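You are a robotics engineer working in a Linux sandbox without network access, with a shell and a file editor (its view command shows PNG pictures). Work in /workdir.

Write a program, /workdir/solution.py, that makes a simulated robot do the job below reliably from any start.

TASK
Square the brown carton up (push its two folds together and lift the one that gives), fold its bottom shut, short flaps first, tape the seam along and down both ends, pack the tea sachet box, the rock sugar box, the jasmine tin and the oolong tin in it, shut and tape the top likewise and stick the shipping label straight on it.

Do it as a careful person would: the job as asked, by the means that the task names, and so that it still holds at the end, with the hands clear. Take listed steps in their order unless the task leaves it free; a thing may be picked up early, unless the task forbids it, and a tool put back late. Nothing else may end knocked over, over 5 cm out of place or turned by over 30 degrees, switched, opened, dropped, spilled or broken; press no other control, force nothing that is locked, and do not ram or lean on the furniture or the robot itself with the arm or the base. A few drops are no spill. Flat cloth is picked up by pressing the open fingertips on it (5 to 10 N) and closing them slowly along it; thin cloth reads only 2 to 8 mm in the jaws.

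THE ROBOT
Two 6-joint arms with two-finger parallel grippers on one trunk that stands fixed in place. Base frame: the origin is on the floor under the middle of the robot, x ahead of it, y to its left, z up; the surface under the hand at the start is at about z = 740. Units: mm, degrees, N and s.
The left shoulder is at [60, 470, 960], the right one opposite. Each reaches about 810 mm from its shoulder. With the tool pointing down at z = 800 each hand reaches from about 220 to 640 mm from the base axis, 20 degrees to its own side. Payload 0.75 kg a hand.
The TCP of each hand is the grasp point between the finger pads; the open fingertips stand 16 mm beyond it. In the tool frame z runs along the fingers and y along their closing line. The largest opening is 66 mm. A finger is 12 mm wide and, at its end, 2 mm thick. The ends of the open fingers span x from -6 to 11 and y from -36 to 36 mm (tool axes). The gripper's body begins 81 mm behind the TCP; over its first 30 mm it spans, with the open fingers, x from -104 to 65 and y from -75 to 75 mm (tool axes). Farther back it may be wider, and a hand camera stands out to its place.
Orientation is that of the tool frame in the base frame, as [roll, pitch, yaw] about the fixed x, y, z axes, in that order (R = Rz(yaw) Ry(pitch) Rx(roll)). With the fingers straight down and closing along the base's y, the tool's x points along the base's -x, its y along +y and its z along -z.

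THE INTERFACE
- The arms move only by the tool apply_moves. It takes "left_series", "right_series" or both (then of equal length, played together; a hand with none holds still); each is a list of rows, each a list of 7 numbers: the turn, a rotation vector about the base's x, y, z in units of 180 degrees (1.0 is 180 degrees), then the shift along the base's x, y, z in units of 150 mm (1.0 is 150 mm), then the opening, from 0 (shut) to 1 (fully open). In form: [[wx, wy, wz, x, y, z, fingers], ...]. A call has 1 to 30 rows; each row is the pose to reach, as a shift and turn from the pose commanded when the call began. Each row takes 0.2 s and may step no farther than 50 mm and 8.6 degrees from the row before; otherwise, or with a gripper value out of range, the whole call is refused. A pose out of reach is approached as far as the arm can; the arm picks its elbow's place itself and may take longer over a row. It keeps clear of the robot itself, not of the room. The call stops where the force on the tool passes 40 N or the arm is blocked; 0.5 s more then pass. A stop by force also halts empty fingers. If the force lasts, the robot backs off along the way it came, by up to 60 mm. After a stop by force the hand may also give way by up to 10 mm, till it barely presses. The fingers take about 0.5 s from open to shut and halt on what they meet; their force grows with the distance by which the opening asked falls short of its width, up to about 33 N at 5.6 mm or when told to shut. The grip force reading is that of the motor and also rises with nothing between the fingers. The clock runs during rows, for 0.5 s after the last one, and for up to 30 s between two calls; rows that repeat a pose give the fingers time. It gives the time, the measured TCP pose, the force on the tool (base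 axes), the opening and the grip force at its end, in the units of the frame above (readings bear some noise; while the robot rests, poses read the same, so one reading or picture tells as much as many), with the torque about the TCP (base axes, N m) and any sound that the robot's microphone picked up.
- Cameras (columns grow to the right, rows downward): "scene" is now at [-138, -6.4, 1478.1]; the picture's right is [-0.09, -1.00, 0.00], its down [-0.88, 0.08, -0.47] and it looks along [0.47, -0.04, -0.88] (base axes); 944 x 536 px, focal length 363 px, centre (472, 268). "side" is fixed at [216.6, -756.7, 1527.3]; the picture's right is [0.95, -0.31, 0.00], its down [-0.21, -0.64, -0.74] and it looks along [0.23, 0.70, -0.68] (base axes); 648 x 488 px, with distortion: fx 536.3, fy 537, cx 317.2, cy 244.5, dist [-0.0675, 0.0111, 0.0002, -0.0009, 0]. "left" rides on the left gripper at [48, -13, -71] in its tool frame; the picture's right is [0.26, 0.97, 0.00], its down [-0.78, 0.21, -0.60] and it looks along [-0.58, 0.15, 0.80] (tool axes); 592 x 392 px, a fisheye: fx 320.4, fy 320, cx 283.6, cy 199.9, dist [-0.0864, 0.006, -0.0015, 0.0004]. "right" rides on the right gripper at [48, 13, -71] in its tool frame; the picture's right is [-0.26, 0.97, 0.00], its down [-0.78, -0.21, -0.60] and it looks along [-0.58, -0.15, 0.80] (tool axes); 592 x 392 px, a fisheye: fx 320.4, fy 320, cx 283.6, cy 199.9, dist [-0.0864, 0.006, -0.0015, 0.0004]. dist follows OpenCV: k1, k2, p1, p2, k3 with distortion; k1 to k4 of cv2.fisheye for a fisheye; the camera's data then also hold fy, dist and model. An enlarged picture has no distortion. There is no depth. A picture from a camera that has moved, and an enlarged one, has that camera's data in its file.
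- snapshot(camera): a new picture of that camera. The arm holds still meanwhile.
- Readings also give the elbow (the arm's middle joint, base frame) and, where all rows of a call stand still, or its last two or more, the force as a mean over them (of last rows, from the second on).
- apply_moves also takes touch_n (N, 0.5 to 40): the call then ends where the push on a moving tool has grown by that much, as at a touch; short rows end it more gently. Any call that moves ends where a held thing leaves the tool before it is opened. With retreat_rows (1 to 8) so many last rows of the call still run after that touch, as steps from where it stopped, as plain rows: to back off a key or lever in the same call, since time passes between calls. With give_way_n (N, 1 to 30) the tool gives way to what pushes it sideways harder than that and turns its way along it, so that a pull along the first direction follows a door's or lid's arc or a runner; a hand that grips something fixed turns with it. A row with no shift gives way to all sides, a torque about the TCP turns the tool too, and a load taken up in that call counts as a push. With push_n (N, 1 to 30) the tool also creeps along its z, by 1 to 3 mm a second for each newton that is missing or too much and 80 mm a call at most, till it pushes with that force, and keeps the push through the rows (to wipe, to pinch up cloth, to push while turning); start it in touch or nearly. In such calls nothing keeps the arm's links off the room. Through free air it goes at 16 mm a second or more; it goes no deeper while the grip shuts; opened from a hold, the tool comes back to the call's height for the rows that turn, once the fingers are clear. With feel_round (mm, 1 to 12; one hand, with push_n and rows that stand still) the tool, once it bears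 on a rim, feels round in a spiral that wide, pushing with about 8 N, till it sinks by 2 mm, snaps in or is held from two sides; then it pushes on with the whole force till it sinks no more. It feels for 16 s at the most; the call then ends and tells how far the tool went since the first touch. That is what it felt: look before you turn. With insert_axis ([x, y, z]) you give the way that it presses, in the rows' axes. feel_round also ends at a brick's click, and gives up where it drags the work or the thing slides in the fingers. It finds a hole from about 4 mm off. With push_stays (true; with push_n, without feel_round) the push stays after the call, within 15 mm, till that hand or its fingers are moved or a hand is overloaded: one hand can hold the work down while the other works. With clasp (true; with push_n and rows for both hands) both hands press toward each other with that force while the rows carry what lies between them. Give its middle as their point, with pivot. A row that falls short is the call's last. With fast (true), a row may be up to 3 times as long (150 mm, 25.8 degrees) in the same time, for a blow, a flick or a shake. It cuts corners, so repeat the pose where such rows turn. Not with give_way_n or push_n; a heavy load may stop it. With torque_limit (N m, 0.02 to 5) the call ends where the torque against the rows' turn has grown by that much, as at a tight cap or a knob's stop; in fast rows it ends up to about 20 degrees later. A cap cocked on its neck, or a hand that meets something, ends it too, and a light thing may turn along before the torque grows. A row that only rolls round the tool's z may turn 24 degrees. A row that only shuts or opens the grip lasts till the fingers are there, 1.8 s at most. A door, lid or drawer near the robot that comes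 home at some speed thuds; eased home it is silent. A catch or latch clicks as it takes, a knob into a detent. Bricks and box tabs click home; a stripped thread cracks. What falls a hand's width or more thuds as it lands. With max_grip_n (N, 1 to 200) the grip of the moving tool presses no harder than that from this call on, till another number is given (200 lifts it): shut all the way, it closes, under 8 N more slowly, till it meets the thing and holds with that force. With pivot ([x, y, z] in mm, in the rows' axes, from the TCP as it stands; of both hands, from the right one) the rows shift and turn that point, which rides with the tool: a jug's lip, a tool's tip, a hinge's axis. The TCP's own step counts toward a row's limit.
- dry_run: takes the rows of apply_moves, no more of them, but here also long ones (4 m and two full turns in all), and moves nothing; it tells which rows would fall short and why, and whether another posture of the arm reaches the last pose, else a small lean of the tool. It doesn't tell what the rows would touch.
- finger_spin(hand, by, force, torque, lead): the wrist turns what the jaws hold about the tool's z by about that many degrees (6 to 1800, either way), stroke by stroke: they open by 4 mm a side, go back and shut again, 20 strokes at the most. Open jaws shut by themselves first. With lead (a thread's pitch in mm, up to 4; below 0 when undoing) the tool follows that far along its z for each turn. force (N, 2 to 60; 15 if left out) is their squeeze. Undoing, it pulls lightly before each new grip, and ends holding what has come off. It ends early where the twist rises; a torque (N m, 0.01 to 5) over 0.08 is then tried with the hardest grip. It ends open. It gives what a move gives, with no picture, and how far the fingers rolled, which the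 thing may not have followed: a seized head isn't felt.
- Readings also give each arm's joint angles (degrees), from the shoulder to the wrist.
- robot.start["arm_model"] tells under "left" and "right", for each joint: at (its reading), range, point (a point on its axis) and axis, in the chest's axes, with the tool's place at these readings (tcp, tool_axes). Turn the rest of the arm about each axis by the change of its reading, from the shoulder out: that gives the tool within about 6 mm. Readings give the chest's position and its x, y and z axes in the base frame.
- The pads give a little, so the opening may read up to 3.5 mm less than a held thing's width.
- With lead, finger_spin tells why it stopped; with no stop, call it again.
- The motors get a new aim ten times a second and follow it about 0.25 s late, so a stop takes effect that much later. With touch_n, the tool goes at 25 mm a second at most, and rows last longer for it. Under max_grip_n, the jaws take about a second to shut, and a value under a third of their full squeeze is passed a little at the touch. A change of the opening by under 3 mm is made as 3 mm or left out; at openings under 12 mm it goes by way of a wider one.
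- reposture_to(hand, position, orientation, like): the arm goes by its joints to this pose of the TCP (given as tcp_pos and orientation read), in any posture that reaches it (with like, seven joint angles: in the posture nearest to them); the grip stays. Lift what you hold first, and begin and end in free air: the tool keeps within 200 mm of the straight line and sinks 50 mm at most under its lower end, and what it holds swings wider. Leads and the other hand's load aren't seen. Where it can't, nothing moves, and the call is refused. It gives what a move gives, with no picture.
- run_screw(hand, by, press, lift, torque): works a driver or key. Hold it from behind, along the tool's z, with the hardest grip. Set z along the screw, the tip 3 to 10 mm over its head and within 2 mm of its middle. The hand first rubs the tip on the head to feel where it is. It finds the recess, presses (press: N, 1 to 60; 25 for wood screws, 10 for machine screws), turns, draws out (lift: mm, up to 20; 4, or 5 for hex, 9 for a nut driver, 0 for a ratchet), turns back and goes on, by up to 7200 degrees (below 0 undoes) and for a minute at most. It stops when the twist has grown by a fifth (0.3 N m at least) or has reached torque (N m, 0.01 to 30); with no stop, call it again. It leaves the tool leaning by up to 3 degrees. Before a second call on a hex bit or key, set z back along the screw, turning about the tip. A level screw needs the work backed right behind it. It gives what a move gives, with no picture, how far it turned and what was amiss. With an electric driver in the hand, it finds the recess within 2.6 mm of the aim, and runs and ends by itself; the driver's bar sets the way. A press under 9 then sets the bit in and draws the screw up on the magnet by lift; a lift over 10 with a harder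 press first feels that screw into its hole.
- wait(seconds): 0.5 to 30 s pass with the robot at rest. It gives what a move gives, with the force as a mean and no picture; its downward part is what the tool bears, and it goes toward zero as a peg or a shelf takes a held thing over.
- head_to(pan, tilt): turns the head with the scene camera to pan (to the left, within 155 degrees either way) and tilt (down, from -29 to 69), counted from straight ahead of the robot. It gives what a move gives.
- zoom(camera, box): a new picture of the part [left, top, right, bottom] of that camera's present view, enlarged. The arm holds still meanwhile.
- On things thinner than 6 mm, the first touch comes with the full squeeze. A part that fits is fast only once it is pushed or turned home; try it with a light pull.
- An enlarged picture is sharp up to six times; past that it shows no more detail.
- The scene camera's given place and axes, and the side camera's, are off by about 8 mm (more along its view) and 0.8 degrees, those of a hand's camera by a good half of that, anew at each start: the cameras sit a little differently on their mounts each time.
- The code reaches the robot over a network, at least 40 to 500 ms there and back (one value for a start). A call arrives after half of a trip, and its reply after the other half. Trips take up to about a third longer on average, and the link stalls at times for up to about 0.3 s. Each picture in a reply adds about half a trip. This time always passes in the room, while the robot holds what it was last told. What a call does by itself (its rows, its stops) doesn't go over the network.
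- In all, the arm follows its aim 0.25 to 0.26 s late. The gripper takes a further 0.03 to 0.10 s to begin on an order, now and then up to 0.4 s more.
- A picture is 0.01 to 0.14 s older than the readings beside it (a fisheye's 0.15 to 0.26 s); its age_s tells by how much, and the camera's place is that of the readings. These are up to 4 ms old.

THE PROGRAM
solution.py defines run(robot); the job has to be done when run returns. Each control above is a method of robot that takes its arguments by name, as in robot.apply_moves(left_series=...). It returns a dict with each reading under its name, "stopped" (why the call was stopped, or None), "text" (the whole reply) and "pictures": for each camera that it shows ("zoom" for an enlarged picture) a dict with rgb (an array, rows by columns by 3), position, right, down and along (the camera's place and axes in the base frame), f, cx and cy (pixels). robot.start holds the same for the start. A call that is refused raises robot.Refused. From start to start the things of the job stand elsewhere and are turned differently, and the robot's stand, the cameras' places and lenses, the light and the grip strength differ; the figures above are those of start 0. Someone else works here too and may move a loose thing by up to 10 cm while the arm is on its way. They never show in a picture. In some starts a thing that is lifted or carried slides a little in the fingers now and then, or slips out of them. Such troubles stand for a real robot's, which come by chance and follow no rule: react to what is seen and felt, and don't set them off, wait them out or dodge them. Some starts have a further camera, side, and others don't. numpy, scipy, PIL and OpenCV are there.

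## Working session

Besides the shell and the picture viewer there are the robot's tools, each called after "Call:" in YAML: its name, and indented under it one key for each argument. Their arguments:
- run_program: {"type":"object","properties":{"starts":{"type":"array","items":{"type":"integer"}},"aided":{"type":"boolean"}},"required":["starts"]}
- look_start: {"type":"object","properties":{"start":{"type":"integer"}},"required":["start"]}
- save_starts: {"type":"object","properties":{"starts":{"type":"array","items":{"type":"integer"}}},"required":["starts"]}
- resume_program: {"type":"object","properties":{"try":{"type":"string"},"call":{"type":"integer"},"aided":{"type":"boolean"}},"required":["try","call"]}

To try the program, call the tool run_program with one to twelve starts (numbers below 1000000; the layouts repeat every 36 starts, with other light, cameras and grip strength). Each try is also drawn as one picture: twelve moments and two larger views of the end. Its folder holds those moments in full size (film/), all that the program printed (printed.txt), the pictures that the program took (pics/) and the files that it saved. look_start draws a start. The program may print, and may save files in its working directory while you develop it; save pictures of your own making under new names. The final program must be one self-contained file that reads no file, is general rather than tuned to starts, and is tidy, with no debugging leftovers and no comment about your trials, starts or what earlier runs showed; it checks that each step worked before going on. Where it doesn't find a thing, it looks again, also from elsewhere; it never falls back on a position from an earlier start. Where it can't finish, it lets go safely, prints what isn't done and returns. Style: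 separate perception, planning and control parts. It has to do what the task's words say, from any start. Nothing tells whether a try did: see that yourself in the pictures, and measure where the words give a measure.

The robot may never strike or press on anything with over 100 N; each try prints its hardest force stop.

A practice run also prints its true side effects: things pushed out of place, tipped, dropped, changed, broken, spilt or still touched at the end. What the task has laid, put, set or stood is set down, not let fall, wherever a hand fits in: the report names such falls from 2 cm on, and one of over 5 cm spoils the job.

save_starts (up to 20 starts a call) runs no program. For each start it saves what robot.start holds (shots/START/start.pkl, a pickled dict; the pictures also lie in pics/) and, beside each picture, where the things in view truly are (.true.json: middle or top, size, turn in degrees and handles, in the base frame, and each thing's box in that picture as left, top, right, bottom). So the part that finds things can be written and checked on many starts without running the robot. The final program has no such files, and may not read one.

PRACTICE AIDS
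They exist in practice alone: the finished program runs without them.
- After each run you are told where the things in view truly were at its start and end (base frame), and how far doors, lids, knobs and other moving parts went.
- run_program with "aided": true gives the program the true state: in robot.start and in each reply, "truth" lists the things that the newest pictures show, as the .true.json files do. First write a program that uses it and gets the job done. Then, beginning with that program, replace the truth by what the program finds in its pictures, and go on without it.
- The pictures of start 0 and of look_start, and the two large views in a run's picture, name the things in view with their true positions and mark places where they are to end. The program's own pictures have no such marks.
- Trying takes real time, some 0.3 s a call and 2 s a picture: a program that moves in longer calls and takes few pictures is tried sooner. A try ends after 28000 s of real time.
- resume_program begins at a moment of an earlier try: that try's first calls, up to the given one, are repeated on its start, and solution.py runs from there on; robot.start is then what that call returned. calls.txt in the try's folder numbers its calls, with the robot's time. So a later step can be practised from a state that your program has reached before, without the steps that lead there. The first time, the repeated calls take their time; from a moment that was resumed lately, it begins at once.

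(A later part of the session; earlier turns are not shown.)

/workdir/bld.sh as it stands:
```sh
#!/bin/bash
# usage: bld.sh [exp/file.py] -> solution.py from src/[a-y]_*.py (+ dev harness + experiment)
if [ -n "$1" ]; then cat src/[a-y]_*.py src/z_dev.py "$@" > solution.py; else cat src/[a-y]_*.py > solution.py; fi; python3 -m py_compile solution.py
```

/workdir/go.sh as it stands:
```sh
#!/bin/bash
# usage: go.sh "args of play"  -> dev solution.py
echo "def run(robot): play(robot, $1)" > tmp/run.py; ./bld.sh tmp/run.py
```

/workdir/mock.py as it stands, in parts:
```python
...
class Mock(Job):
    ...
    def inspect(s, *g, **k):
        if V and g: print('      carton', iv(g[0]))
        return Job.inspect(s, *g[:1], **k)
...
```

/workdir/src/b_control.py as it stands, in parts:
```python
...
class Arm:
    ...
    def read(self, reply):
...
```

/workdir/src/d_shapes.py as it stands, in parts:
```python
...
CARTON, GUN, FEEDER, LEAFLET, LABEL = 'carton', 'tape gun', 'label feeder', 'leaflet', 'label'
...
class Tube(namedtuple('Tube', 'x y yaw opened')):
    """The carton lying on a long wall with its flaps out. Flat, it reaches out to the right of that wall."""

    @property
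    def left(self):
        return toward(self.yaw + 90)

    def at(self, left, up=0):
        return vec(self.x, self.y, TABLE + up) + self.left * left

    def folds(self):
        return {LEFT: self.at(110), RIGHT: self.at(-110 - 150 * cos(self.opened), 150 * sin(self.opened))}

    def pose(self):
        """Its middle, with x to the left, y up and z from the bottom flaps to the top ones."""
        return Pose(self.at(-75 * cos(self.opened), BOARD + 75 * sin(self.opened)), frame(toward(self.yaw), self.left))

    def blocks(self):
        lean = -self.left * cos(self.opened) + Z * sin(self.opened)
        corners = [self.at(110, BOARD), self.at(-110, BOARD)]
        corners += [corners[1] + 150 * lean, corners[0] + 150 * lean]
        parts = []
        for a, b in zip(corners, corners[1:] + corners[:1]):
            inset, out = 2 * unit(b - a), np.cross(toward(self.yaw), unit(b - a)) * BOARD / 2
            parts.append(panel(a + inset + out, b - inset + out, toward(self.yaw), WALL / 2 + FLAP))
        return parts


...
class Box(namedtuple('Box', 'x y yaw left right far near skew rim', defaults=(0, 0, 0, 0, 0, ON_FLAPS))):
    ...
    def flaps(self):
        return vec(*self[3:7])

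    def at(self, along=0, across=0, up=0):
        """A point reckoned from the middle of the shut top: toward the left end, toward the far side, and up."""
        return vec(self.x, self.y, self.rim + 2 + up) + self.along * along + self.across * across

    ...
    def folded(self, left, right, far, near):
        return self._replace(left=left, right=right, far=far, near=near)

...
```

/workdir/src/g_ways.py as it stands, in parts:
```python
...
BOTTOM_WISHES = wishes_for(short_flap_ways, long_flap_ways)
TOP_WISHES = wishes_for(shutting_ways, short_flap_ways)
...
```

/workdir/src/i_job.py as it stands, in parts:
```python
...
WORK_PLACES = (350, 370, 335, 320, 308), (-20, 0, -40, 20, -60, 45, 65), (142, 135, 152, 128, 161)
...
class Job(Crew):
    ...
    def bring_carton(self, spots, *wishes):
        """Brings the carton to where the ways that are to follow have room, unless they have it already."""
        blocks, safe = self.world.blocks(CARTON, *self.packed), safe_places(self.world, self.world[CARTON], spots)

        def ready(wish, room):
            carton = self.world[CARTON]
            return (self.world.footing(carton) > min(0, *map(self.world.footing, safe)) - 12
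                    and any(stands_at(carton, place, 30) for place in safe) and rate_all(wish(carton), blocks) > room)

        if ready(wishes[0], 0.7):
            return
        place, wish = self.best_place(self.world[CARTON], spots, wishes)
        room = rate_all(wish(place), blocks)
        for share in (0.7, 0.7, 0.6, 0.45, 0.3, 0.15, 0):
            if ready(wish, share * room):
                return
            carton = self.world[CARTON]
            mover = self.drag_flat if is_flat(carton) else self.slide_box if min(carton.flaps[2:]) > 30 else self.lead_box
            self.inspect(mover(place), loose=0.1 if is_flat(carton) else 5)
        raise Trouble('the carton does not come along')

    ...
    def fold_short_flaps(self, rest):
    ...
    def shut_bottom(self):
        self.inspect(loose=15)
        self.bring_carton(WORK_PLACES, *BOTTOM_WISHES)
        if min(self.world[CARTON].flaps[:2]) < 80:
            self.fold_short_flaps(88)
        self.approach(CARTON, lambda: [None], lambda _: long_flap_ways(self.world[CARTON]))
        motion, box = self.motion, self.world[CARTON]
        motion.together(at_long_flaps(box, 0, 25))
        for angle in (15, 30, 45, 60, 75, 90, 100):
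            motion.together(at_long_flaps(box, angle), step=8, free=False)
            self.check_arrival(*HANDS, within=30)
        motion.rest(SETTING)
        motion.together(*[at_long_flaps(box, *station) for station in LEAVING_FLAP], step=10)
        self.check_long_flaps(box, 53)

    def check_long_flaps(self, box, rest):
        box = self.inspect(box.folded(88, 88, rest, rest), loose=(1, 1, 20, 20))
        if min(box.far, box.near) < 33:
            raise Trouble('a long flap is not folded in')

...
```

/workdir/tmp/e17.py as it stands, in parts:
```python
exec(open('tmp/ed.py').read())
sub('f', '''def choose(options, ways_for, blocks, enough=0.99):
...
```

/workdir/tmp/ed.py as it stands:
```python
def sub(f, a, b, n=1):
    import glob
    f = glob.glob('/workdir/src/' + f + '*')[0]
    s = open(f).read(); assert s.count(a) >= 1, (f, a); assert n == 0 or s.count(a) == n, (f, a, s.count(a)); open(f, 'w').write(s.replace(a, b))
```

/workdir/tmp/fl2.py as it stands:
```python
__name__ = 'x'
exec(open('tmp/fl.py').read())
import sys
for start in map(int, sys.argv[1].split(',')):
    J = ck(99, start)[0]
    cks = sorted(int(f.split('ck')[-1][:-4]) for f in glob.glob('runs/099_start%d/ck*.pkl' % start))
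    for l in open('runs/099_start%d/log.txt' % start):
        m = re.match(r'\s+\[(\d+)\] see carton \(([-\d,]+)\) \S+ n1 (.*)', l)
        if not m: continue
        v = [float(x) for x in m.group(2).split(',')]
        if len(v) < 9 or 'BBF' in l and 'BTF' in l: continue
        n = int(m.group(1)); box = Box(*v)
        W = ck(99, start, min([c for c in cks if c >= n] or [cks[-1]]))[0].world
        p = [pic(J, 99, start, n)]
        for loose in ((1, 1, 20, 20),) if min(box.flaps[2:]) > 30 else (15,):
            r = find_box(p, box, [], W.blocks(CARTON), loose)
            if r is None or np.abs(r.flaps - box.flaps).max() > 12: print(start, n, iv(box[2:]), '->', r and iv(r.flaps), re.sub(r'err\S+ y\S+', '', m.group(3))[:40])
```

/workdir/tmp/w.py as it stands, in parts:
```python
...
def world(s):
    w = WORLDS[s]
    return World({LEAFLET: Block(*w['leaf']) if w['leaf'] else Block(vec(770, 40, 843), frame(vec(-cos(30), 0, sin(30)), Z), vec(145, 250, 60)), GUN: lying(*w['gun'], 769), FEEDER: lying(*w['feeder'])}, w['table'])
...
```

```bash
cd /workdir; grep -E "TROUBLE|GAVE|Error|thud|crack|NONE" runs/099_start*/log.txt | sed 's/runs.099_//; s/.log.txt//' | cut -c1-170
```

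```text
start0:  [344] TROUBLE a hand was held back @ persist:2126 shut_bottom:2453 check_arrival:2163
start0:  [511] TROUBLE the tape does not stick @ persist:2126 tape:2617 run_tape:2638 start_tape:2939 start_tape:2672
start0:  [614] TROUBLE the tape does not stick @ persist:2126 tape:2617 run_tape:2638 start_tape:2939 start_tape:2672
start0:  [724] TROUBLE the tape does not stick @ persist:2126 tape:2617 run_tape:2638 start_tape:2939 start_tape:2672
start0:GAVE UP tape the bottom the tape does not stick
start1:  [357] TROUBLE stopped in row 10 (right hand): the held thing left the tool; the commanded pose is now the measured @ persist:2126 tape:2605 take_gun:2555
start1:  [379] TROUBLE there is no room for the arms @ persist:2126 tape:2605 take_gun:2546 approach:2065
start1:  [392] TROUBLE there is no room for the arms @ persist:2126 tape:2605 take_gun:2546 approach:2065
start1:GAVE UP tape the bottom there is no room for the arms
start13:  [536] TROUBLE the tape does not run along the seam and down both ends @ persist:2126 tape:2623
start18:  [661] TROUBLE stopped in row 5 (left hand): the held thing left the tool; the commanded pose is now the measured o @ persist:2126 pack:2486 put_in:2505 pick_up:
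start18:  [696] TROUBLE stopped in row 5 (left hand): the held thing left the tool; the commanded pose is now the measured o @ persist:2126 pack:2486 put_in:2505 pick_up:
start18:  [974] TROUBLE the tape gun is off its track @ persist:2126 tape:2617 run_tape:2651 roll:2590
start18:  [1031] TROUBLE stopped in row 17 (right hand): the arm was blocked (hand on something outside); the commanded pose  @ persist:2126 label:2698 take_label:2726
start18:GAVE UP stick the label on stopped in row 7 (right hand): the arm was blocked (hand on something outside); the commanded pose is now the measured one
start26:  [383] TROUBLE the tape does not stick @ persist:2126 tape:2617 run_tape:2638 start_tape:2939 start_tape:2672
start26:  [1008] TROUBLE the tape does not run along the seam and down both ends @ persist:2126 tape:2623
start26:  [1081] TROUBLE the tape gun is off its track @ persist:2126 tape:2617 run_tape:2638 start_tape:2939 start_tape:2667 roll:2590
start26:  [1243] TROUBLE the tape does not run along the seam and down both ends @ persist:2126 tape:2623
start26:GAVE UP tape the top the tape does not run along the seam and down both ends
start3:  [174] TROUBLE stopped in row 5 (right hand): the force on the tool passed its limit at 40 N (the readings are from @ persist:2126 square_up:2246 push_folds:2288
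start3:  [243] TROUBLE stopped in row 1 (right hand): the force on the tool passed its limit at 45 N (the readings are from @ persist:2126 square_up:2246 push_folds:2275 
start3:  [338] TROUBLE stopped in row 1 (right hand): the force on the tool passed its limit at 43 N (the readings are from @ persist:2126 square_up:2246 push_folds:2275 
start3:GAVE UP square the carton up stopped in row 1 (right hand): the force on the tool passed its limit at 43 N (the readings are from after the stop); the commanded po
start30:  [554] TROUBLE the tape does not run along the seam and down both ends @ persist:2126 tape:2623
start30:  [853] TROUBLE the carton does not come along @ persist:2126 turn_over:2413 bring_carton:2366
start30:  [1012] TROUBLE the carton does not come along @ persist:2126 turn_over:2413 bring_carton:2366
start30:  [1171] TROUBLE the carton does not come along @ persist:2126 turn_over:2413 bring_carton:2366
start30:GAVE UP turn the carton upright the carton does not come along
start31:  [641] TROUBLE stopped in row 5 (left hand): the held thing left the tool; the commanded pose is now the measured o @ persist:2126 pack:2486 put_in:2505 pick_up:
start34:  [113] TROUBLE there is no room for the arms @ persist:2126 clear_table:2228 stow:2191 approach:2065
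start34:  [413] TROUBLE the goods are still in the way @ persist:2126 clear_table:2233
start34:  [713] TROUBLE the goods are still in the way @ persist:2126 clear_table:2233
start34:GAVE UP clear the goods out of the way the goods are still in the way
start4:  [561] TROUBLE a long flap is not bent out @ persist:2126 splay:2474
start4:  [662] TROUBLE stopped in row 13 (left hand): the force on the tool passed its limit at 51 N (the readings are from @ persist:2126 pack:2486 put_in:2513
start4:   !! [709] heard: crack
start4:  [709] TROUBLE stopped in row 2 (left hand): the force on the tool passed its limit at 48 N (the readings are from  @ persist:2126 pack:2486 put_in:2510 put_down:
start4:  [760] TROUBLE stopped in row 3 (left hand): the force on the tool passed its limit at 52 N (the readings are from  @ persist:2126 pack:2486 put_in:2510 put_down:
start4:   !! [766] heard: thud
start4:GAVE UP pack the goods stopped in row 3 (left hand): the force on the tool passed its limit at 52 N (the readings are from after the stop); the commanded pose is n
```

```bash
cd /workdir; export OMP_NUM_THREADS=1; python3 - <<'EOF'
exec(open('tmp/ed.py').read())
sub('i', '''        self.inspect(loose=15)
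        self.bring_carton(WORK_PLACES, *BOTTOM_WISHES)
''', '''        if self.inspect(loose=15).is_shut:
            return
        self.bring_carton(WORK_PLACES, *BOTTOM_WISHES)
''')
sub('i', '''        self.inspect(loose=15)
        self.bring_carton(WORK_PLACES, *TOP_WISHES)
        self.fold_short_flaps(58)
''', '''        if self.inspect(loose=15).is_shut:
            return
        if self.world[CARTON].far < 33:
            self.bring_carton(WORK_PLACES, *TOP_WISHES)
            self.fold_short_flaps(58)
''')
sub('i', '''        box = self.inspect(box.folded(88, 88, rest, rest), loose=(1, 1, 20, 20))
        if min(box.far, box.near) < 33:
''', '''        if not self.inspect(box.folded(88, 88, rest, rest), loose=(1, 1, 20, 20)).is_shut:
''')
sub('i', "self.slide_box if min(carton.flaps[2:]) > 30 else", "self.slide_box if carton.is_shut else")
sub('d', '''    def at(self, along=0, across=0, up=0):
        """A point reckoned from the middle of the shut top''', '''    @property
    def is_shut(self):
        """Whether both long flaps are folded in; untaped, they spring back by half."""
        return min(self.far, self.near) > 31

    def at(self, along=0, across=0, up=0):
        """A point reckoned from the middle of the shut top''')
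EOF
./bld.sh; (python3 mock.py 22 > tmp/a.txt & python3 mock.py 35 > tmp/b.txt; wait); cat tmp/a.txt tmp/b.txt; python3 tmp/fl2.py 4,13,30 2>&1 | tail; rm -rf src_ctx16; cp -r src src_ctx16; ./go.sh "tries=4"
```

```text
22 ok calls 584 rows 6830 cpu 76 shut_bottom/arms:-0 splay/arms:-8 shut_top/arms:-1  square(375,0,0)!0.5 stand_(350,-20,142) S150 turn_o(350,-20,90) turn_o(350,-20,85) slide splay(340,25,134) lead shut_t(335,-40,135)!0.7 lead S150
35 ok calls 607 rows 7309 cpu 86 shut_bottom/arms:-0 splay/arms:-8 shut_top/arms:-1  square(375,0,0)!0.5 stand_(335,0,152) S150 turn_o(350,-20,90) turn_o(350,-20,85) slide splay(340,25,134) lead shut_t(350,-40,161)!0.7 lead S142 label(350,-20,142) slide
30 970 (94,86,92,94,86,-5,917) -> (86,92,52,72)  LW:88 RBF:91 RW:88
30 991 (93,85,92,94,86,-4,917) -> (85,92,52,72)  LW:88 RBF:91 RW:88
30 1012 (93,85,92,94,86,-5,917) -> (85,92,52,71)  LW:88 RBF:91 RW:88
30 1024 (94,85,92,94,86,-5,917) -> (85,92,52,72)  LW:88 RBF:91 RTF:0 RW:88
30 1045 (93,84,92,94,86,-5,917) -> (84,92,52,71)  LW:88 RBF:91 RW:88
30 1066 (94,85,92,95,85,-5,917) -> (85,92,51,71)  LW:88 RBF:91 RW:88
30 1087 (94,84,92,95,86,-5,917) -> (84,92,52,65)  LW:88 RBF:91 RW:88
30 1108 (94,85,92,95,85,-5,917) -> (85,92,44,99)  LW:88 RBF:91 RW:88
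30 1129 (93,81,92,94,87,-5,917) -> (81,92,44,100)  LW:88 RBF:91 RW:88
30 1150 (93,85,92,94,86,-5,917) -> (85,92,46,98)  LW:88 RBF:91 RW:88
```

Call:
run_program:
  starts: [1,4,18,34,26,30,3,20,22,23,35,14]
  aided: true

```text
start 1: the program ran to its end; ended at 1189 s after 502 calls; force stops 0; side effects: none; picture: runs/100_start1/film.png
truly, at the start (base frame, mm): tea sachet box middle [382.0, 298.0, 761.0], turned -78.0 degrees; brown carton inside top [451.0, -28.0, 818.0], turned -99.0 degrees; rock sugar box middle [451.0, 140.0, 758.0], turned 25.0 degrees; jasmine tin middle [330.0, 136.0, 761.0], turned -40.0 degrees; oolong tin middle [567.0, 283.0, 761.0], turned -58.0 degrees; shipping label middle [607.0, -365.0, 815.0], turned -92.0 degrees; brown carton back bottom flap middle [384.0, -170.0, 751.0], turned to 0.0 degrees (shut 90.0, open 0.0); brown carton right bottom flap middle [382.0, -205.0, 744.0], turned to -0.0 degrees (shut 90.0, open 0.0); brown carton front bottom flap middle [408.0, -22.0, 742.0], turned to 0.0 degrees (shut 90.0, open 0.0); brown carton back wall middle [472.0, -184.0, 751.0], turned to 178.0 degrees (shut 90.0, open 0.0); brown carton left bottom flap middle [417.0, 13.0, 748.0], turned to 0.0 degrees (shut 90.0, open 0.0); brown carton right wall middle [466.0, -218.0, 744.0], turned to 2.0 degrees (shut 90.0, open 0.0); brown carton left wall middle [501.0, -1.0, 748.0], turned to 2.0 degrees (shut 90.0, open 0.0); brown carton back top flap middle [560.0, -197.0, 751.0], turned to 0.0 degrees (shut 90.0, open 0.0); brown carton right top flap middle [550.0, -232.0, 744.0], turned to -0.0 degrees (shut 90.0, open 0.0); brown carton front top flap middle [583.0, -49.0, 742.0], turned to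 0.0 degrees (shut 90.0, open 0.0)
truly, at the end (base frame, mm): brown carton middle [298.0, -69.0, 866.0], turned -39.0 degrees; tea sachet box middle [415.0, 412.0, 761.0], turned -108.0 degrees; brown carton inside top [346.0, -9.0, 911.0], turned -39.0 degrees; rock sugar box middle [505.0, 383.0, 758.0], turned 86.0 degrees; jasmine tin middle [324.0, 414.0, 761.0], turned -37.0 degrees; oolong tin middle [567.0, 283.0, 761.0], turned -58.0 degrees; shipping label middle [607.0, -365.0, 815.0], turned -92.0 degrees
truly, parts that move: brown carton back bottom flap turns from 90 (shut) to 0 (open) degrees: 0 at the start, -2.3 to 90.4 on the way, 50.8 at the end; brown carton right bottom flap turns from 90 (shut) to 0 (open) degrees: -0 at the start, -1.1 to 154.5 on the way, 90.1 at the end; brown carton front bottom flap turns from 90 (shut) to 0 (open) degrees: 0 at the start, -1 to 90.4 on the way, 51.1 at the end; brown carton back wall turns from 90 (shut) to 0 (open) degrees: 178 at the start, 45 to 178 on the way, 90.9 at the end; brown carton left bottom flap turns from 90 (shut) to 0 (open) degrees: 0 at the start, -1.9 to 157.6 on the way, 92.1 at the end; brown carton right wall turns from 90 (shut) to 0 (open) degrees: 2 at the start, 2 to 135 on the way, 89.1 at the end; brown carton left wall turns from 90 (shut) to 0 (open) degrees: 2 at the start, 2 to 135 on the way, 89.1 at the end; brown carton back top flap turns from 90 (shut) to 0 (open) degrees: 0 at the start, 0 to 1.4 on the way, 0.1 at the end

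start 4: the program ran to its end; ended at 1703 s after 682 calls; force stops 0; side effects: none; picture: runs/100_start4/film.png
truly, at the start (base frame, mm): brown carton middle [360.0, 25.0, 742.0], turned -89.0 degrees; tea sachet box middle [623.0, 143.0, 761.0], turned -83.0 degrees; brown carton inside top [316.0, 24.0, 818.0], turned -89.0 degrees; rock sugar box middle [571.0, 311.0, 758.0], turned 105.0 degrees; jasmine tin middle [484.0, 193.0, 761.0], turned 46.0 degrees; oolong tin middle [406.0, 300.0, 761.0], turned -106.0 degrees; shipping label middle [635.0, -334.0, 815.0], turned -75.0 degrees; brown carton back wall middle [363.0, -125.0, 751.0], turned to 178.0 degrees (shut 90.0, open 0.0); brown carton back bottom flap middle [274.0, -126.0, 751.0], turned to 0.0 degrees (shut 90.0, open 0.0); brown carton back top flap middle [451.0, -124.0, 751.0], turned to 0.0 degrees (shut 90.0, open 0.0); brown carton front bottom flap middle [272.0, 23.0, 742.0], turned to 0.0 degrees (shut 90.0, open 0.0); brown carton left top flap middle [445.0, 61.0, 748.0], turned to 0.0 degrees (shut 90.0, open 0.0); brown carton left wall middle [360.0, 60.0, 748.0], turned to 2.0 degrees (shut 90.0, open 0.0); brown carton left bottom flap middle [275.0, 59.0, 748.0], turned to 0.0 degrees (shut 90.0, open 0.0); brown carton front top flap middle [449.0, 26.0, 742.0], turned to 0.0 degrees (shut 90.0, open 0.0)
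truly, at the end (base frame, mm): brown carton middle [447.0, 59.0, 792.0], turned -59.0 degrees; tea sachet box middle [485.0, 465.0, 761.0], turned -54.0 degrees; brown carton inside top [381.0, 19.0, 748.0], turned -59.0 degrees; rock sugar box middle [571.0, 311.0, 758.0], turned 105.0 degrees; jasmine tin middle [333.0, 403.0, 761.0], turned 57.0 degrees; oolong tin middle [422.0, 404.0, 761.0], turned -100.0 degrees; shipping label middle [635.0, -334.0, 815.0], turned -75.0 degrees
truly, parts that move: brown carton back wall turns from 90 (shut) to 0 (open) degrees: 178 at the start, 45 to 178 on the way, 90.6 at the end; brown carton back bottom flap turns from 90 (shut) to 0 (open) degrees: 0 at the start, -1.4 to 90.6 on the way, 90 at the end; brown carton back top flap turns from 90 (shut) to 0 (open) degrees: 0 at the start, -54.1 to 2.3 on the way, -44.4 at the end; brown carton front bottom flap turns from 90 (shut) to 0 (open) degrees: 0 at the start, 0 to 90.6 on the way, 90.2 at the end; brown carton left top flap turns from 90 (shut) to 0 (open) degrees: 0 at the start, -0.1 to 1.5 on the way, 0.1 at the end; brown carton left wall turns from 90 (shut) to 0 (open) degrees: 2 at the start, 2 to 135 on the way, 89.4 at the end; brown carton left bottom flap turns from 90 (shut) to 0 (open) degrees: 0 at the start, -1.2 to 155.1 on the way, 89.9 at the end; brown carton front top flap turns from 90 (shut) to 0 (open) degrees: 0 at the start, -13.3 to 1.3 on the way, -8.1 at the end

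start 18: the program ran to its end; ended at 1580 s after 692 calls; force stops 0; side effects: parcel gun is still touched; picture: runs/100_start18/film.png
truly, at the start (base frame, mm): brown carton middle [460.0, -33.0, 742.0], turned -120.0 degrees; tea sachet box middle [436.0, 222.0, 761.0], turned -99.0 degrees; brown carton inside top [421.0, -11.0, 818.0], turned -120.0 degrees; rock sugar box middle [314.0, 183.0, 758.0], turned -89.0 degrees; jasmine tin middle [307.0, 294.0, 761.0], turned -13.0 degrees; oolong tin middle [344.0, 393.0, 761.0], turned 145.0 degrees; shipping label middle [512.0, -322.0, 815.0], turned -77.0 degrees; brown carton back bottom flap middle [309.0, -120.0, 751.0], turned to 0.0 degrees (shut 90.0, open 0.0); brown carton back wall middle [386.0, -164.0, 751.0], turned to 178.0 degrees (shut 90.0, open 0.0); brown carton left bottom flap middle [404.0, 39.0, 748.0], turned to 0.0 degrees (shut 90.0, open 0.0); brown carton front bottom flap middle [383.0, 11.0, 742.0], turned to 0.0 degrees (shut 90.0, open 0.0); brown carton back top flap middle [463.0, -208.0, 751.0], turned to 0.0 degrees (shut 90.0, open 0.0); brown carton left wall middle [477.0, -3.0, 748.0], turned to 2.0 degrees (shut 90.0, open 0.0); brown carton front top flap middle [537.0, -78.0, 742.0], turned to 0.0 degrees (shut 90.0, open 0.0); brown carton left top flap middle [551.0, -45.0, 748.0], turned to 0.0 degrees (shut 90.0, open 0.0); label feeder middle [537.0, -316.0, 777.0], turned -77.0 degrees
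truly, at the end (base frame, mm): brown carton middle [305.0, -81.0, 866.0], turned -36.0 degrees; tea sachet box middle [489.0, 347.0, 761.0], turned -130.0 degrees; brown carton inside top [350.0, -19.0, 911.0], turned -36.0 degrees; rock sugar box middle [503.0, 480.0, 758.0], turned -29.0 degrees; jasmine tin middle [430.0, 419.0, 761.0], turned -19.0 degrees; oolong tin middle [344.0, 393.0, 761.0], turned 145.0 degrees; shipping label middle [512.0, -322.0, 815.0], turned -77.0 degrees; red tape gun middle [487.0, -88.0, 1123.0], turned -65.0 degrees; brown carton left bottom flap middle [292.0, 21.0, 911.0], turned to 92.8 degrees (shut 90.0, open 0.0); brown carton front bottom flap middle [327.0, -50.0, 917.0], turned to 90.4 degrees (shut 90.0, open 0.0); brown carton back bottom flap middle [378.0, 8.0, 917.0], turned to 90.3 degrees (shut 90.0, open 0.0); brown carton left wall middle [262.0, 45.0, 866.0], turned to 87.4 degrees (shut 90.0, open 0.0); brown carton back wall middle [401.0, 39.0, 866.0], turned to 92.6 degrees (shut 90.0, open 0.0); brown carton right bottom flap middle [413.0, -63.0, 913.0], turned to 90.6 degrees (shut 90.0, open 0.0); brown carton left top flap middle [262.0, 45.0, 782.0], turned to 0.0 degrees (shut 90.0, open 0.0); brown carton right wall middle [443.0, -87.0, 866.0], turned to 87.4 degrees (shut 90.0, open 0.0)
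truly, parts that move: brown carton back bottom flap turns from 90 (shut) to 0 (open) degrees: 0 at the start, -0.9 to 90.4 on the way, 90.3 at the end; brown carton back wall turns from 90 (shut) to 0 (open) degrees: 178 at the start, 45 to 178 on the way, 92.6 at the end; brown carton left bottom flap turns from 90 (shut) to 0 (open) degrees: 0 at the start, -0.5 to 158.1 on the way, 92.8 at the end; brown carton front bottom flap turns from 90 (shut) to 0 (open) degrees: 0 at the start, -1.5 to 90.4 on the way, 90.4 at the end; brown carton back top flap turns from 90 (shut) to 0 (open) degrees: 0 at the start, -0.5 to 2.1 on the way, 0.7 at the end; brown carton left wall turns from 90 (shut) to 0 (open) degrees: 2 at the start, 2 to 135 on the way, 87.4 at the end; brown carton front top flap turns from 90 (shut) to 0 (open) degrees: 0 at the start, -0.8 to 3.9 on the way, 0.3 at the end; brown carton left top flap turns from 90 (shut) to 0 (open) degrees: 0 at the start, 0 to 0 on the way, 0 at the end

start 34: the program ran to its end; ended at 892 s after 367 calls; force stops 0; side effects: none; picture: runs/100_start34/film.png
truly, at the start (base frame, mm): brown carton middle [437.0, -92.0, 742.0], turned -65.0 degrees; tea sachet box middle [598.0, 114.0, 761.0], turned 116.0 degrees; brown carton inside top [397.0, -111.0, 818.0], turned -65.0 degrees; rock sugar box middle [542.0, 265.0, 758.0], turned 83.0 degrees; jasmine tin middle [363.0, 166.0, 761.0], turned -115.0 degrees; oolong tin middle [478.0, 107.0, 761.0], turned 171.0 degrees; shipping label middle [597.0, -367.0, 815.0], turned -115.0 degrees; brown carton left bottom flap middle [346.0, -96.0, 748.0], turned to 0.0 degrees (shut 90.0, open 0.0); brown carton front bottom flap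 middle [357.0, -129.0, 742.0], turned to 0.0 degrees (shut 90.0, open 0.0); brown carton left wall middle [423.0, -60.0, 748.0], turned to 2.0 degrees (shut 90.0, open 0.0); brown carton back bottom flap middle [420.0, -265.0, 751.0], turned to 0.0 degrees (shut 90.0, open 0.0); brown carton back wall middle [501.0, -228.0, 751.0], turned to 178.0 degrees (shut 90.0, open 0.0); brown carton right bottom flap middle [439.0, -295.0, 744.0], turned to -0.0 degrees (shut 90.0, open 0.0); brown carton left top flap middle [500.0, -24.0, 748.0], turned to 0.0 degrees (shut 90.0, open 0.0); brown carton front top flap middle [518.0, -54.0, 742.0], turned to 0.0 degrees (shut 90.0, open 0.0); brown carton back top flap middle [581.0, -190.0, 751.0], turned to 0.0 degrees (shut 90.0, open 0.0)
truly, at the end (base frame, mm): brown carton middle [374.0, 160.0, 742.0], turned -88.0 degrees; tea sachet box middle [314.0, 469.0, 761.0], turned 89.0 degrees; brown carton inside top [329.0, 158.0, 818.0], turned -88.0 degrees; rock sugar box middle [542.0, 265.0, 758.0], turned 83.0 degrees; jasmine tin middle [418.0, 410.0, 761.0], turned -118.0 degrees; oolong tin middle [460.0, 331.0, 761.0], turned 166.0 degrees; shipping label middle [597.0, -367.0, 815.0], turned -115.0 degrees; brown carton back wall middle [378.0, 60.0, 858.0], turned to 131.7 degrees (shut 90.0, open 0.0); brown carton back top flap middle [467.0, 64.0, 858.0], turned to 0.0 degrees (shut 90.0, open 0.0); brown carton back bottom flap middle [289.0, 57.0, 858.0], turned to 0.0 degrees (shut 90.0, open 0.0); brown carton right wall middle [380.0, -2.0, 799.0], turned to 48.3 degrees (shut 90.0, open 0.0); brown carton right top flap middle [465.0, 2.0, 798.0], turned to -0.0 degrees (shut 90.0, open 0.0);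 brown carton right bottom flap middle [295.0, -5.0, 798.0], turned to -0.0 degrees (shut 90.0, open 0.0); brown carton left wall middle [371.0, 221.0, 801.0], turned to 48.3 degrees (shut 90.0, open 0.0); brown carton left top flap middle [456.0, 225.0, 801.0], turned to 0.0 degrees (shut 90.0, open 0.0); brown carton left bottom flap middle [286.0, 218.0, 801.0], turned to 0.0 degrees (shut 90.0, open 0.0)
truly, parts that move: brown carton left bottom flap turns from 90 (shut) to 0 (open) degrees: 0 at the start, 0 to 0 on the way, 0 at the end; brown carton front bottom flap turns from 90 (shut) to 0 (open) degrees: 0 at the start, 0 to 0.1 on the way, 0.1 at the end; brown carton left wall turns from 90 (shut) to 0 (open) degrees: 2 at the start, 2 to 91.6 on the way, 48.3 at the end; brown carton back bottom flap turns from 90 (shut) to 0 (open) degrees: 0 at the start, 0 to 0 on the way, 0 at the end; brown carton back wall turns from 90 (shut) to 0 (open) degrees: 178 at the start, 88.4 to 178 on the way, 131.7 at the end; brown carton right bottom flap turns from 90 (shut) to 0 (open) degrees: -0 at the start, -0 to -0 on the way, -0 at the end; brown carton left top flap turns from 90 (shut) to 0 (open) degrees: 0 at the start, 0 to 0 on the way, 0 at the end; brown carton front top flap turns from 90 (shut) to 0 (open) degrees: 0 at the start, 0 to 0.2 on the way, 0.2 at the end

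start 26: the program ran to its end; ended at 2705 s after 957 calls; force stops 0; side effects: none; picture: runs/100_start26/film.png
truly, at the start (base frame, mm): brown carton middle [345.0, 80.0, 742.0], turned -65.0 degrees; tea sachet box middle [445.0, 314.0, 761.0], turned -71.0 degrees; brown carton inside top [304.0, 62.0, 818.0], turned -65.0 degrees; rock sugar box middle [531.0, 443.0, 758.0], turned -151.0 degrees; jasmine tin middle [317.0, 262.0, 761.0], turned 91.0 degrees; oolong tin middle [326.0, 470.0, 761.0], turned -143.0 degrees; shipping label middle [585.0, -196.0, 815.0], turned -84.0 degrees; brown carton front bottom flap middle [264.0, 43.0, 742.0], turned to 0.0 degrees (shut 90.0, open 0.0); brown carton left bottom flap middle [253.0, 76.0, 748.0], turned to 0.0 degrees (shut 90.0, open 0.0); brown carton left wall middle [330.0, 112.0, 748.0], turned to 2.0 degrees (shut 90.0, open 0.0); brown carton back bottom flap middle [328.0, -93.0, 751.0], turned to 0.0 degrees (shut 90.0, open 0.0); brown carton back wall middle [408.0, -55.0, 751.0], turned to 178.0 degrees (shut 90.0, open 0.0); brown carton left top flap middle [407.0, 148.0, 748.0], turned to 0.0 degrees (shut 90.0, open 0.0); brown carton front top flap middle [425.0, 118.0, 742.0], turned to 0.0 degrees (shut 90.0, open 0.0); brown carton back top flap middle [489.0, -18.0, 751.0], turned to 0.0 degrees (shut 90.0, open 0.0); label feeder middle [610.0, -193.0, 777.0], turned -84.0 degrees
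truly, at the end (base frame, mm): brown carton middle [367.0, 103.0, 793.0], turned -30.0 degrees; tea sachet box middle [403.0, -6.0, 768.0], turned 63.0 degrees; brown carton inside top [329.0, 36.0, 748.0], turned -30.0 degrees; rock sugar box middle [265.0, 69.0, 765.0], turned 60.0 degrees; jasmine tin middle [325.0, 4.0, 764.0], turned 71.0 degrees; oolong tin middle [343.0, 58.0, 765.0], turned 11.0 degrees; shipping label middle [585.0, -196.0, 815.0], turned -84.0 degrees; brown carton right top flap middle [395.0, -3.0, 840.0], turned to 88.6 degrees (shut 90.0, open 0.0); brown carton left top flap middle [268.0, 72.0, 840.0], turned to 88.7 degrees (shut 90.0, open 0.0); brown carton right wall middle [429.0, -21.0, 793.0], turned to 87.5 degrees (shut 90.0, open 0.0); brown carton left wall middle [234.0, 90.0, 793.0], turned to 87.5 degrees (shut 90.0, open 0.0); brown carton back top flap middle [309.0, -11.0, 870.0], turned to 44.3 degrees (shut 90.0, open 0.0); brown carton front top flap middle [352.0, 76.0, 867.0], turned to 52.4 degrees (shut 90.0, open 0.0); brown carton right bottom flap middle [395.0, -3.0, 746.0], turned to 89.7 degrees (shut 90.0, open 0.0); brown carton back wall middle [296.0, -34.0, 792.0], turned to 92.5 degrees (shut 90.0, open 0.0); brown carton left bottom flap middle [268.0, 73.0, 746.0], turned to 89.7 degrees (shut 90.0, open 0.0)
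truly, parts that move: brown carton front bottom flap turns from 90 (shut) to 0 (open) degrees: 0 at the start, 0 to 90.4 on the way, 89.8 at the end; brown carton left bottom flap turns from 90 (shut) to 0 (open) degrees: 0 at the start, -1 to 156.5 on the way, 89.7 at the end; brown carton left wall turns from 90 (shut) to 0 (open) degrees: 2 at the start, 2 to 135 on the way, 87.5 at the end; brown carton back bottom flap turns from 90 (shut) to 0 (open) degrees: 0 at the start, -1.4 to 90.5 on the way, 89.9 at the end; brown carton back wall turns from 90 (shut) to 0 (open) degrees: 178 at the start, 45 to 178 on the way, 92.5 at the end; brown carton left top flap turns from 90 (shut) to 0 (open) degrees: 0 at the start, -0.5 to 117.7 on the way, 88.7 at the end; brown carton front top flap turns from 90 (shut) to 0 (open) degrees: 0 at the start, -44.3 to 90.3 on the way, 52.4 at the end; brown carton back top flap turns from 90 (shut) to 0 (open) degrees: 0 at the start, -46.7 to 90.3 on the way, 44.3 at the end

start 30: the program ran to its end; ended at 2922 s after 1044 calls; force stops 0; side effects: parcel front top is still touched; parcel gun is still touched; picture: runs/100_start30/film.png
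truly, at the start (base frame, mm): brown carton middle [332.0, -75.0, 742.0], turned -111.0 degrees; tea sachet box middle [244.0, 352.0, 761.0], turned 1.0 degrees; brown carton inside top [291.0, -60.0, 818.0], turned -111.0 degrees; rock sugar box middle [391.0, 357.0, 758.0], turned 131.0 degrees; jasmine tin middle [380.0, 185.0, 761.0], turned -141.0 degrees; oolong tin middle [282.0, 141.0, 761.0], turned 137.0 degrees; shipping label middle [484.0, -384.0, 815.0], turned -73.0 degrees; brown carton left wall middle [345.0, -43.0, 748.0], turned to 2.0 degrees (shut 90.0, open 0.0); brown carton left top flap middle [424.0, -73.0, 748.0], turned to 0.0 degrees (shut 90.0, open 0.0); brown carton front top flap middle [415.0, -107.0, 742.0], turned to 0.0 degrees (shut 90.0, open 0.0); brown carton left bottom flap middle [265.0, -13.0, 748.0], turned to 0.0 degrees (shut 90.0, open 0.0); brown carton front bottom flap middle [249.0, -44.0, 742.0], turned to 0.0 degrees (shut 90.0, open 0.0); brown carton back wall middle [279.0, -216.0, 751.0], turned to 178.0 degrees (shut 90.0, open 0.0); brown carton back top flap middle [363.0, -247.0, 751.0], turned to 0.0 degrees (shut 90.0, open 0.0); brown carton back bottom flap middle [196.0, -184.0, 751.0], turned to 0.0 degrees (shut 90.0, open 0.0); leaflet middle [628.0, -62.0, 873.0], turned -100.0 degrees
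truly, at the end (base frame, mm): brown carton middle [378.0, 7.0, 792.0], turned -51.0 degrees; tea sachet box middle [366.0, -100.0, 768.0], turned -135.0 degrees; brown carton inside top [318.0, -41.0, 748.0], turned -51.0 degrees; rock sugar box middle [266.0, 21.0, 765.0], turned -146.0 degrees; jasmine tin middle [291.0, -62.0, 764.0], turned 124.0 degrees; oolong tin middle [335.0, -23.0, 764.0], turned -103.0 degrees; shipping label middle [484.0, -384.0, 815.0], turned -73.0 degrees; brown carton front top flap middle [349.0, -17.0, 843.0], turned to 90.3 degrees (shut 90.0, open 0.0); red tape gun middle [172.0, 146.0, 891.0], turned -53.0 degrees; brown carton right top flap middle [364.0, -98.0, 839.0], turned to 90.0 degrees (shut 90.0, open 0.0); brown carton back top flap middle [287.0, -64.0, 843.0], turned to 90.1 degrees (shut 90.0, open 0.0); brown carton left top flap middle [272.0, 17.0, 839.0], turned to 90.0 degrees (shut 90.0, open 0.0); brown carton front bottom flap middle [349.0, -17.0, 742.0], turned to 90.0 degrees (shut 90.0, open 0.0); brown carton right wall middle [388.0, -128.0, 792.0], turned to 90.4 degrees (shut 90.0, open 0.0); brown carton right bottom flap middle [364.0, -98.0, 745.0], turned to 89.7 degrees (shut 90.0, open 0.0); brown carton left wall middle [248.0, 47.0, 792.0], turned to 90.4 degrees (shut 90.0, open 0.0)
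truly, parts that move: brown carton left wall turns from 90 (shut) to 0 (open) degrees: 2 at the start, 2 to 135 on the way, 90.4 at the end; brown carton left top flap turns from 90 (shut) to 0 (open) degrees: 0 at the start, 0 to 111.4 on the way, 90 at the end; brown carton front top flap turns from 90 (shut) to 0 (open) degrees: 0 at the start, -39.6 to 90.3 on the way, 90.3 at the end; brown carton left bottom flap turns from 90 (shut) to 0 (open) degrees: 0 at the start, -0.4 to 156.8 on the way, 89.7 at the end; brown carton front bottom flap turns from 90 (shut) to 0 (open) degrees: 0 at the start, -2.2 to 90.6 on the way, 90 at the end; brown carton back wall turns from 90 (shut) to 0 (open) degrees: 178 at the start, 45 to 178 on the way, 89.6 at the end; brown carton back top flap turns from 90 (shut) to 0 (open) degrees: 0 at the start, -41.2 to 90.3 on the way, 90.1 at the end; brown carton back bottom flap turns from 90 (shut) to 0 (open) degrees: 0 at the start, -1.9 to 90.6 on the way, 90 at the end

start 3: the program ran to its end; ended at 538 s after 240 calls; force stops 0; side effects: none; picture: runs/100_start3/film.png
truly, at the start (base frame, mm): brown carton middle [384.0, 23.0, 742.0], turned -109.0 degrees; tea sachet box middle [399.0, 291.0, 761.0], turned 100.0 degrees; brown carton inside top [342.0, 38.0, 818.0], turned -109.0 degrees; rock sugar box middle [520.0, 213.0, 758.0], turned -178.0 degrees; jasmine tin middle [311.0, 281.0, 761.0], turned 99.0 degrees; oolong tin middle [509.0, 311.0, 761.0], turned 68.0 degrees; shipping label middle [448.0, -278.0, 815.0], turned -106.0 degrees; brown carton back wall middle [336.0, -119.0, 751.0], turned to 178.0 degrees (shut 90.0, open 0.0); brown carton left wall middle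 [395.0, 57.0, 748.0], turned to 2.0 degrees (shut 90.0, open 0.0); brown carton back bottom flap middle [251.0, -90.0, 751.0], turned to 0.0 degrees (shut 90.0, open 0.0); brown carton front bottom flap middle [300.0, 52.0, 742.0], turned to 0.0 degrees (shut 90.0, open 0.0); brown carton back top flap middle [420.0, -147.0, 751.0], turned to 0.0 degrees (shut 90.0, open 0.0); brown carton left bottom flap middle [315.0, 84.0, 748.0], turned to 0.0 degrees (shut 90.0, open 0.0); brown carton right wall middle [324.0, -152.0, 744.0], turned to 2.0 degrees (shut 90.0, open 0.0); brown carton front top flap middle [468.0, -5.0, 742.0], turned to 0.0 degrees (shut 90.0, open 0.0); brown carton left top flap middle [476.0, 29.0, 748.0], turned to 0.0 degrees (shut 90.0, open 0.0)
truly, at the end (base frame, mm): brown carton middle [408.0, 88.0, 742.0], turned -109.0 degrees; tea sachet box middle [426.0, 405.0, 761.0], turned 71.0 degrees; brown carton inside top [366.0, 103.0, 818.0], turned -109.0 degrees; rock sugar box middle [531.0, 219.0, 758.0], turned 173.0 degrees; jasmine tin middle [334.0, 404.0, 761.0], turned 107.0 degrees; oolong tin middle [509.0, 311.0, 761.0], turned 68.0 degrees; shipping label middle [448.0, -278.0, 815.0], turned -106.0 degrees; brown carton left bottom flap middle [364.0, 220.0, 819.0], turned to 0.0 degrees (shut 90.0, open 0.0); red tape gun middle [462.0, -462.0, 769.0], turned 8.0 degrees; brown carton back bottom flap middle [323.0, 114.0, 895.0], turned to 0.0 degrees (shut 90.0, open 0.0)
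truly, parts that move: brown carton back wall turns from 90 (shut) to 0 (open) degrees: 178 at the start, 45 to 178 on the way, 91.5 at the end; brown carton left wall turns from 90 (shut) to 0 (open) degrees: 2 at the start, 2 to 135 on the way, 88.5 at the end; brown carton back bottom flap turns from 90 (shut) to 0 (open) degrees: 0 at the start, 0 to 0 on the way, 0 at the end; brown carton front bottom flap turns from 90 (shut) to 0 (open) degrees: 0 at the start, 0 to 0.2 on the way, 0.2 at the end; brown carton back top flap turns from 90 (shut) to 0 (open) degrees: 0 at the start, 0 to 1.6 on the way, 1.2 at the end; brown carton left bottom flap turns from 90 (shut) to 0 (open) degrees: 0 at the start, 0 to 0 on the way, 0 at the end; brown carton right wall turns from 90 (shut) to 0 (open) degrees: 2 at the start, 2 to 135 on the way, 88.5 at the end; brown carton front top flap turns from 90 (shut) to 0 (open) degrees: 0 at the start, 0 to 0.1 on the way, 0.1 at the end

start 20: the program ran to its end; ended at 2452 s after 1292 calls; force stops 0; side effects: parcel sugar was dropped, not set down; rock sugar box was let fall 27 cm into its place; picture: runs/100_start20/film.png
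truly, at the start (base frame, mm): brown carton middle [302.0, -28.0, 742.0], turned -74.0 degrees; tea sachet box middle [465.0, 134.0, 761.0], turned -54.0 degrees; brown carton inside top [259.0, -41.0, 818.0], turned -74.0 degrees; rock sugar box middle [545.0, 352.0, 758.0], turned -154.0 degrees; jasmine tin middle [339.0, 161.0, 761.0], turned -119.0 degrees; oolong tin middle [312.0, 315.0, 761.0], turned 103.0 degrees; shipping label middle [539.0, -332.0, 815.0], turned -94.0 degrees; brown carton back wall middle [344.0, -172.0, 751.0], turned to 178.0 degrees (shut 90.0, open 0.0); brown carton left wall middle [292.0, 5.0, 748.0], turned to 2.0 degrees (shut 90.0, open 0.0); brown carton back top flap middle [429.0, -147.0, 751.0], turned to 0.0 degrees (shut 90.0, open 0.0); brown carton front top flap middle [387.0, -4.0, 742.0], turned to 0.0 degrees (shut 90.0, open 0.0); brown carton left top flap middle [374.0, 29.0, 748.0], turned to 0.0 degrees (shut 90.0, open 0.0); brown carton back bottom flap middle [259.0, -197.0, 751.0], turned to 0.0 degrees (shut 90.0, open 0.0); brown carton front bottom flap middle [217.0, -53.0, 742.0], turned to 0.0 degrees (shut 90.0, open 0.0); brown carton left bottom flap middle [211.0, -18.0, 748.0], turned to 0.0 degrees (shut 90.0, open 0.0); label feeder middle [565.0, -334.0, 777.0], turned -94.0 degrees
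truly, at the end (base frame, mm): brown carton middle [394.0, 76.0, 792.0], turned -47.0 degrees; tea sachet box middle [394.0, -38.0, 769.0], turned -132.0 degrees; brown carton inside top [338.0, 24.0, 748.0], turned -47.0 degrees; rock sugar box middle [480.0, 136.0, 758.0], turned -21.0 degrees; jasmine tin middle [336.0, 403.0, 761.0], turned -118.0 degrees; oolong tin middle [427.0, 402.0, 761.0], turned 97.0 degrees; shipping label middle [539.0, -332.0, 815.0], turned -94.0 degrees; brown carton left top flap middle [264.0, 104.0, 878.0], turned to -0.3 degrees (shut 90.0, open 0.0); brown carton front top flap middle [414.0, 94.0, 870.0], turned to -44.2 degrees (shut 90.0, open 0.0); red tape gun middle [447.0, -535.0, 769.0], turned 5.0 degrees; brown carton left wall middle [264.0, 104.0, 793.0], turned to 87.5 degrees (shut 90.0, open 0.0)
truly, parts that move: brown carton back wall turns from 90 (shut) to 0 (open) degrees: 178 at the start, 45 to 178 on the way, 92.5 at the end; brown carton left wall turns from 90 (shut) to 0 (open) degrees: 2 at the start, 2 to 135 on the way, 87.5 at the end; brown carton back top flap turns from 90 (shut) to 0 (open) degrees: 0 at the start, -45.6 to 2.8 on the way, -44.7 at the end; brown carton front top flap turns from 90 (shut) to 0 (open) degrees: 0 at the start, -44.4 to 3.4 on the way, -44.2 at the end; brown carton left top flap turns from 90 (shut) to 0 (open) degrees: 0 at the start, -0.5 to 1.2 on the way, -0.3 at the end; brown carton back bottom flap turns from 90 (shut) to 0 (open) degrees: 0 at the start, -0.9 to 90.4 on the way, 89.8 at the end; brown carton front bottom flap turns from 90 (shut) to 0 (open) degrees: 0 at the start, 0 to 90.4 on the way, 89.8 at the end; brown carton left bottom flap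 turns from 90 (shut) to 0 (open) degrees: 0 at the start, 0 to 157.2 on the way, 89.7 at the end

start 22: the program ran to its end; ended at 2542 s after 1052 calls; force stops 1, the hardest at 40 N; side effects: parcel gun is still touched; picture: runs/100_start22/film.png
truly, at the start (base frame, mm): brown carton middle [400.0, 128.0, 742.0], turned -87.0 degrees; tea sachet box middle [471.0, 497.0, 761.0], turned 12.0 degrees; brown carton inside top [355.0, 126.0, 818.0], turned -87.0 degrees; rock sugar box middle [344.0, 314.0, 758.0], turned 93.0 degrees; jasmine tin middle [594.0, 100.0, 761.0], turned -137.0 degrees; oolong tin middle [336.0, 518.0, 761.0], turned -95.0 degrees; shipping label middle [656.0, -204.0, 815.0], turned -103.0 degrees; brown carton back bottom flap middle [319.0, -26.0, 751.0], turned to 0.0 degrees (shut 90.0, open 0.0); brown carton right bottom flap middle [325.0, -61.0, 744.0], turned to -0.0 degrees (shut 90.0, open 0.0); brown carton back wall middle [408.0, -21.0, 751.0], turned to 178.0 degrees (shut 90.0, open 0.0); brown carton front bottom flap middle [311.0, 124.0, 742.0], turned to 0.0 degrees (shut 90.0, open 0.0); brown carton right wall middle [410.0, -57.0, 744.0], turned to 2.0 degrees (shut 90.0, open 0.0); brown carton left bottom flap middle [313.0, 159.0, 748.0], turned to 0.0 degrees (shut 90.0, open 0.0); brown carton left wall middle [398.0, 163.0, 748.0], turned to 2.0 degrees (shut 90.0, open 0.0); brown carton back top flap middle [496.0, -17.0, 751.0], turned to 0.0 degrees (shut 90.0, open 0.0); brown carton right top flap middle [494.0, -52.0, 744.0], turned to -0.0 degrees (shut 90.0, open 0.0)
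truly, at the end (base frame, mm): brown carton middle [393.0, 27.0, 792.0], turned -46.0 degrees; tea sachet box middle [390.0, -89.0, 768.0], turned 48.0 degrees; brown carton inside top [337.0, -26.0, 748.0], turned -46.0 degrees; rock sugar box middle [285.0, 29.0, 765.0], turned -138.0 degrees; jasmine tin middle [320.0, -53.0, 765.0], turned 92.0 degrees; oolong tin middle [355.0, -4.0, 765.0], turned 57.0 degrees; shipping label middle [656.0, -204.0, 815.0], turned -103.0 degrees; red tape gun middle [465.0, -94.0, 1012.0], turned 18.0 degrees; brown carton left top flap middle [288.0, 26.0, 840.0], turned to 89.0 degrees (shut 90.0, open 0.0); brown carton front top flap middle [366.0, 2.0, 854.0], turned to 74.0 degrees (shut 90.0, open 0.0); brown carton back top flap middle [306.0, -61.0, 867.0], turned to 50.8 degrees (shut 90.0, open 0.0); brown carton left wall middle [261.0, 53.0, 792.0], turned to 88.7 degrees (shut 90.0, open 0.0); brown carton back wall middle [284.0, -82.0, 792.0], turned to 91.3 degrees (shut 90.0, open 0.0); brown carton left bottom flap middle [288.0, 26.0, 745.0], turned to 89.8 degrees (shut 90.0, open 0.0); brown carton right top flap middle [389.0, -81.0, 840.0], turned to 88.3 degrees (shut 90.0, open 0.0); brown carton front bottom flap middle [365.0, 1.0, 742.0], turned to 90.1 degrees (shut 90.0, open 0.0)
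truly, parts that move: brown carton back bottom flap turns from 90 (shut) to 0 (open) degrees: 0 at the start, -0.7 to 90.5 on the way, 90.1 at the end; brown carton right bottom flap turns from 90 (shut) to 0 (open) degrees: -0 at the start, -1.5 to 153.4 on the way, 89.8 at the end; brown carton back wall turns from 90 (shut) to 0 (open) degrees: 178 at the start, 45 to 178 on the way, 91.3 at the end; brown carton front bottom flap turns from 90 (shut) to 0 (open) degrees: 0 at the start, 0 to 90.4 on the way, 90.1 at the end; brown carton right wall turns from 90 (shut) to 0 (open) degrees: 2 at the start, 2 to 135 on the way, 88.6 at the end; brown carton left bottom flap turns from 90 (shut) to 0 (open) degrees: 0 at the start, -2 to 156.9 on the way, 89.8 at the end; brown carton left wall turns from 90 (shut) to 0 (open) degrees: 2 at the start, 2 to 135 on the way, 88.7 at the end; brown carton back top flap turns from 90 (shut) to 0 (open) degrees: 0 at the start, -47.9 to 90.3 on the way, 50.8 at the end

start 23: the program ran to its end; ended at 2642 s after 1090 calls; force stops 1, the hardest at 56 N; side effects: none; picture: runs/100_start23/film.png
truly, at the start (base frame, mm): brown carton middle [423.0, 153.0, 742.0], turned -71.0 degrees; tea sachet box middle [458.0, 451.0, 761.0], turned 56.0 degrees; brown carton inside top [381.0, 139.0, 818.0], turned -71.0 degrees; rock sugar box middle [565.0, 326.0, 758.0], turned -94.0 degrees; jasmine tin middle [588.0, 226.0, 761.0], turned 162.0 degrees; oolong tin middle [374.0, 328.0, 761.0], turned -132.0 degrees; shipping label middle [610.0, -208.0, 815.0], turned -103.0 degrees; brown carton back bottom flap middle [389.0, -18.0, 751.0], turned to 0.0 degrees (shut 90.0, open 0.0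); brown carton front bottom flap middle [340.0, 124.0, 742.0], turned to 0.0 degrees (shut 90.0, open 0.0); brown carton back wall middle [473.0, 12.0, 751.0], turned to 178.0 degrees (shut 90.0, open 0.0); brown carton left wall middle [412.0, 186.0, 748.0], turned to 2.0 degrees (shut 90.0, open 0.0); brown carton left bottom flap middle [332.0, 158.0, 748.0], turned to 0.0 degrees (shut 90.0, open 0.0); brown carton left top flap middle [492.0, 215.0, 748.0], turned to 0.0 degrees (shut 90.0, open 0.0); brown carton front top flap middle [507.0, 183.0, 742.0], turned to 0.0 degrees (shut 90.0, open 0.0); brown carton back top flap middle [557.0, 41.0, 751.0], turned to 0.0 degrees (shut 90.0, open 0.0)
truly, at the end (base frame, mm): brown carton middle [359.0, 8.0, 792.0], turned -41.0 degrees; tea sachet box middle [370.0, -108.0, 768.0], turned -128.0 degrees; brown carton inside top [309.0, -50.0, 748.0], turned -41.0 degrees; rock sugar box middle [248.0, -8.0, 765.0], turned 48.0 degrees; jasmine tin middle [296.0, -80.0, 764.0], turned 106.0 degrees; oolong tin middle [323.0, -32.0, 764.0], turned -23.0 degrees; shipping label middle [279.0, -73.0, 845.0], turned 50.0 degrees; red tape gun middle [531.0, -410.0, 769.0], turned -5.0 degrees; brown carton right top flap middle [366.0, -100.0, 839.0], turned to 90.0 degrees (shut 90.0, open 0.0)
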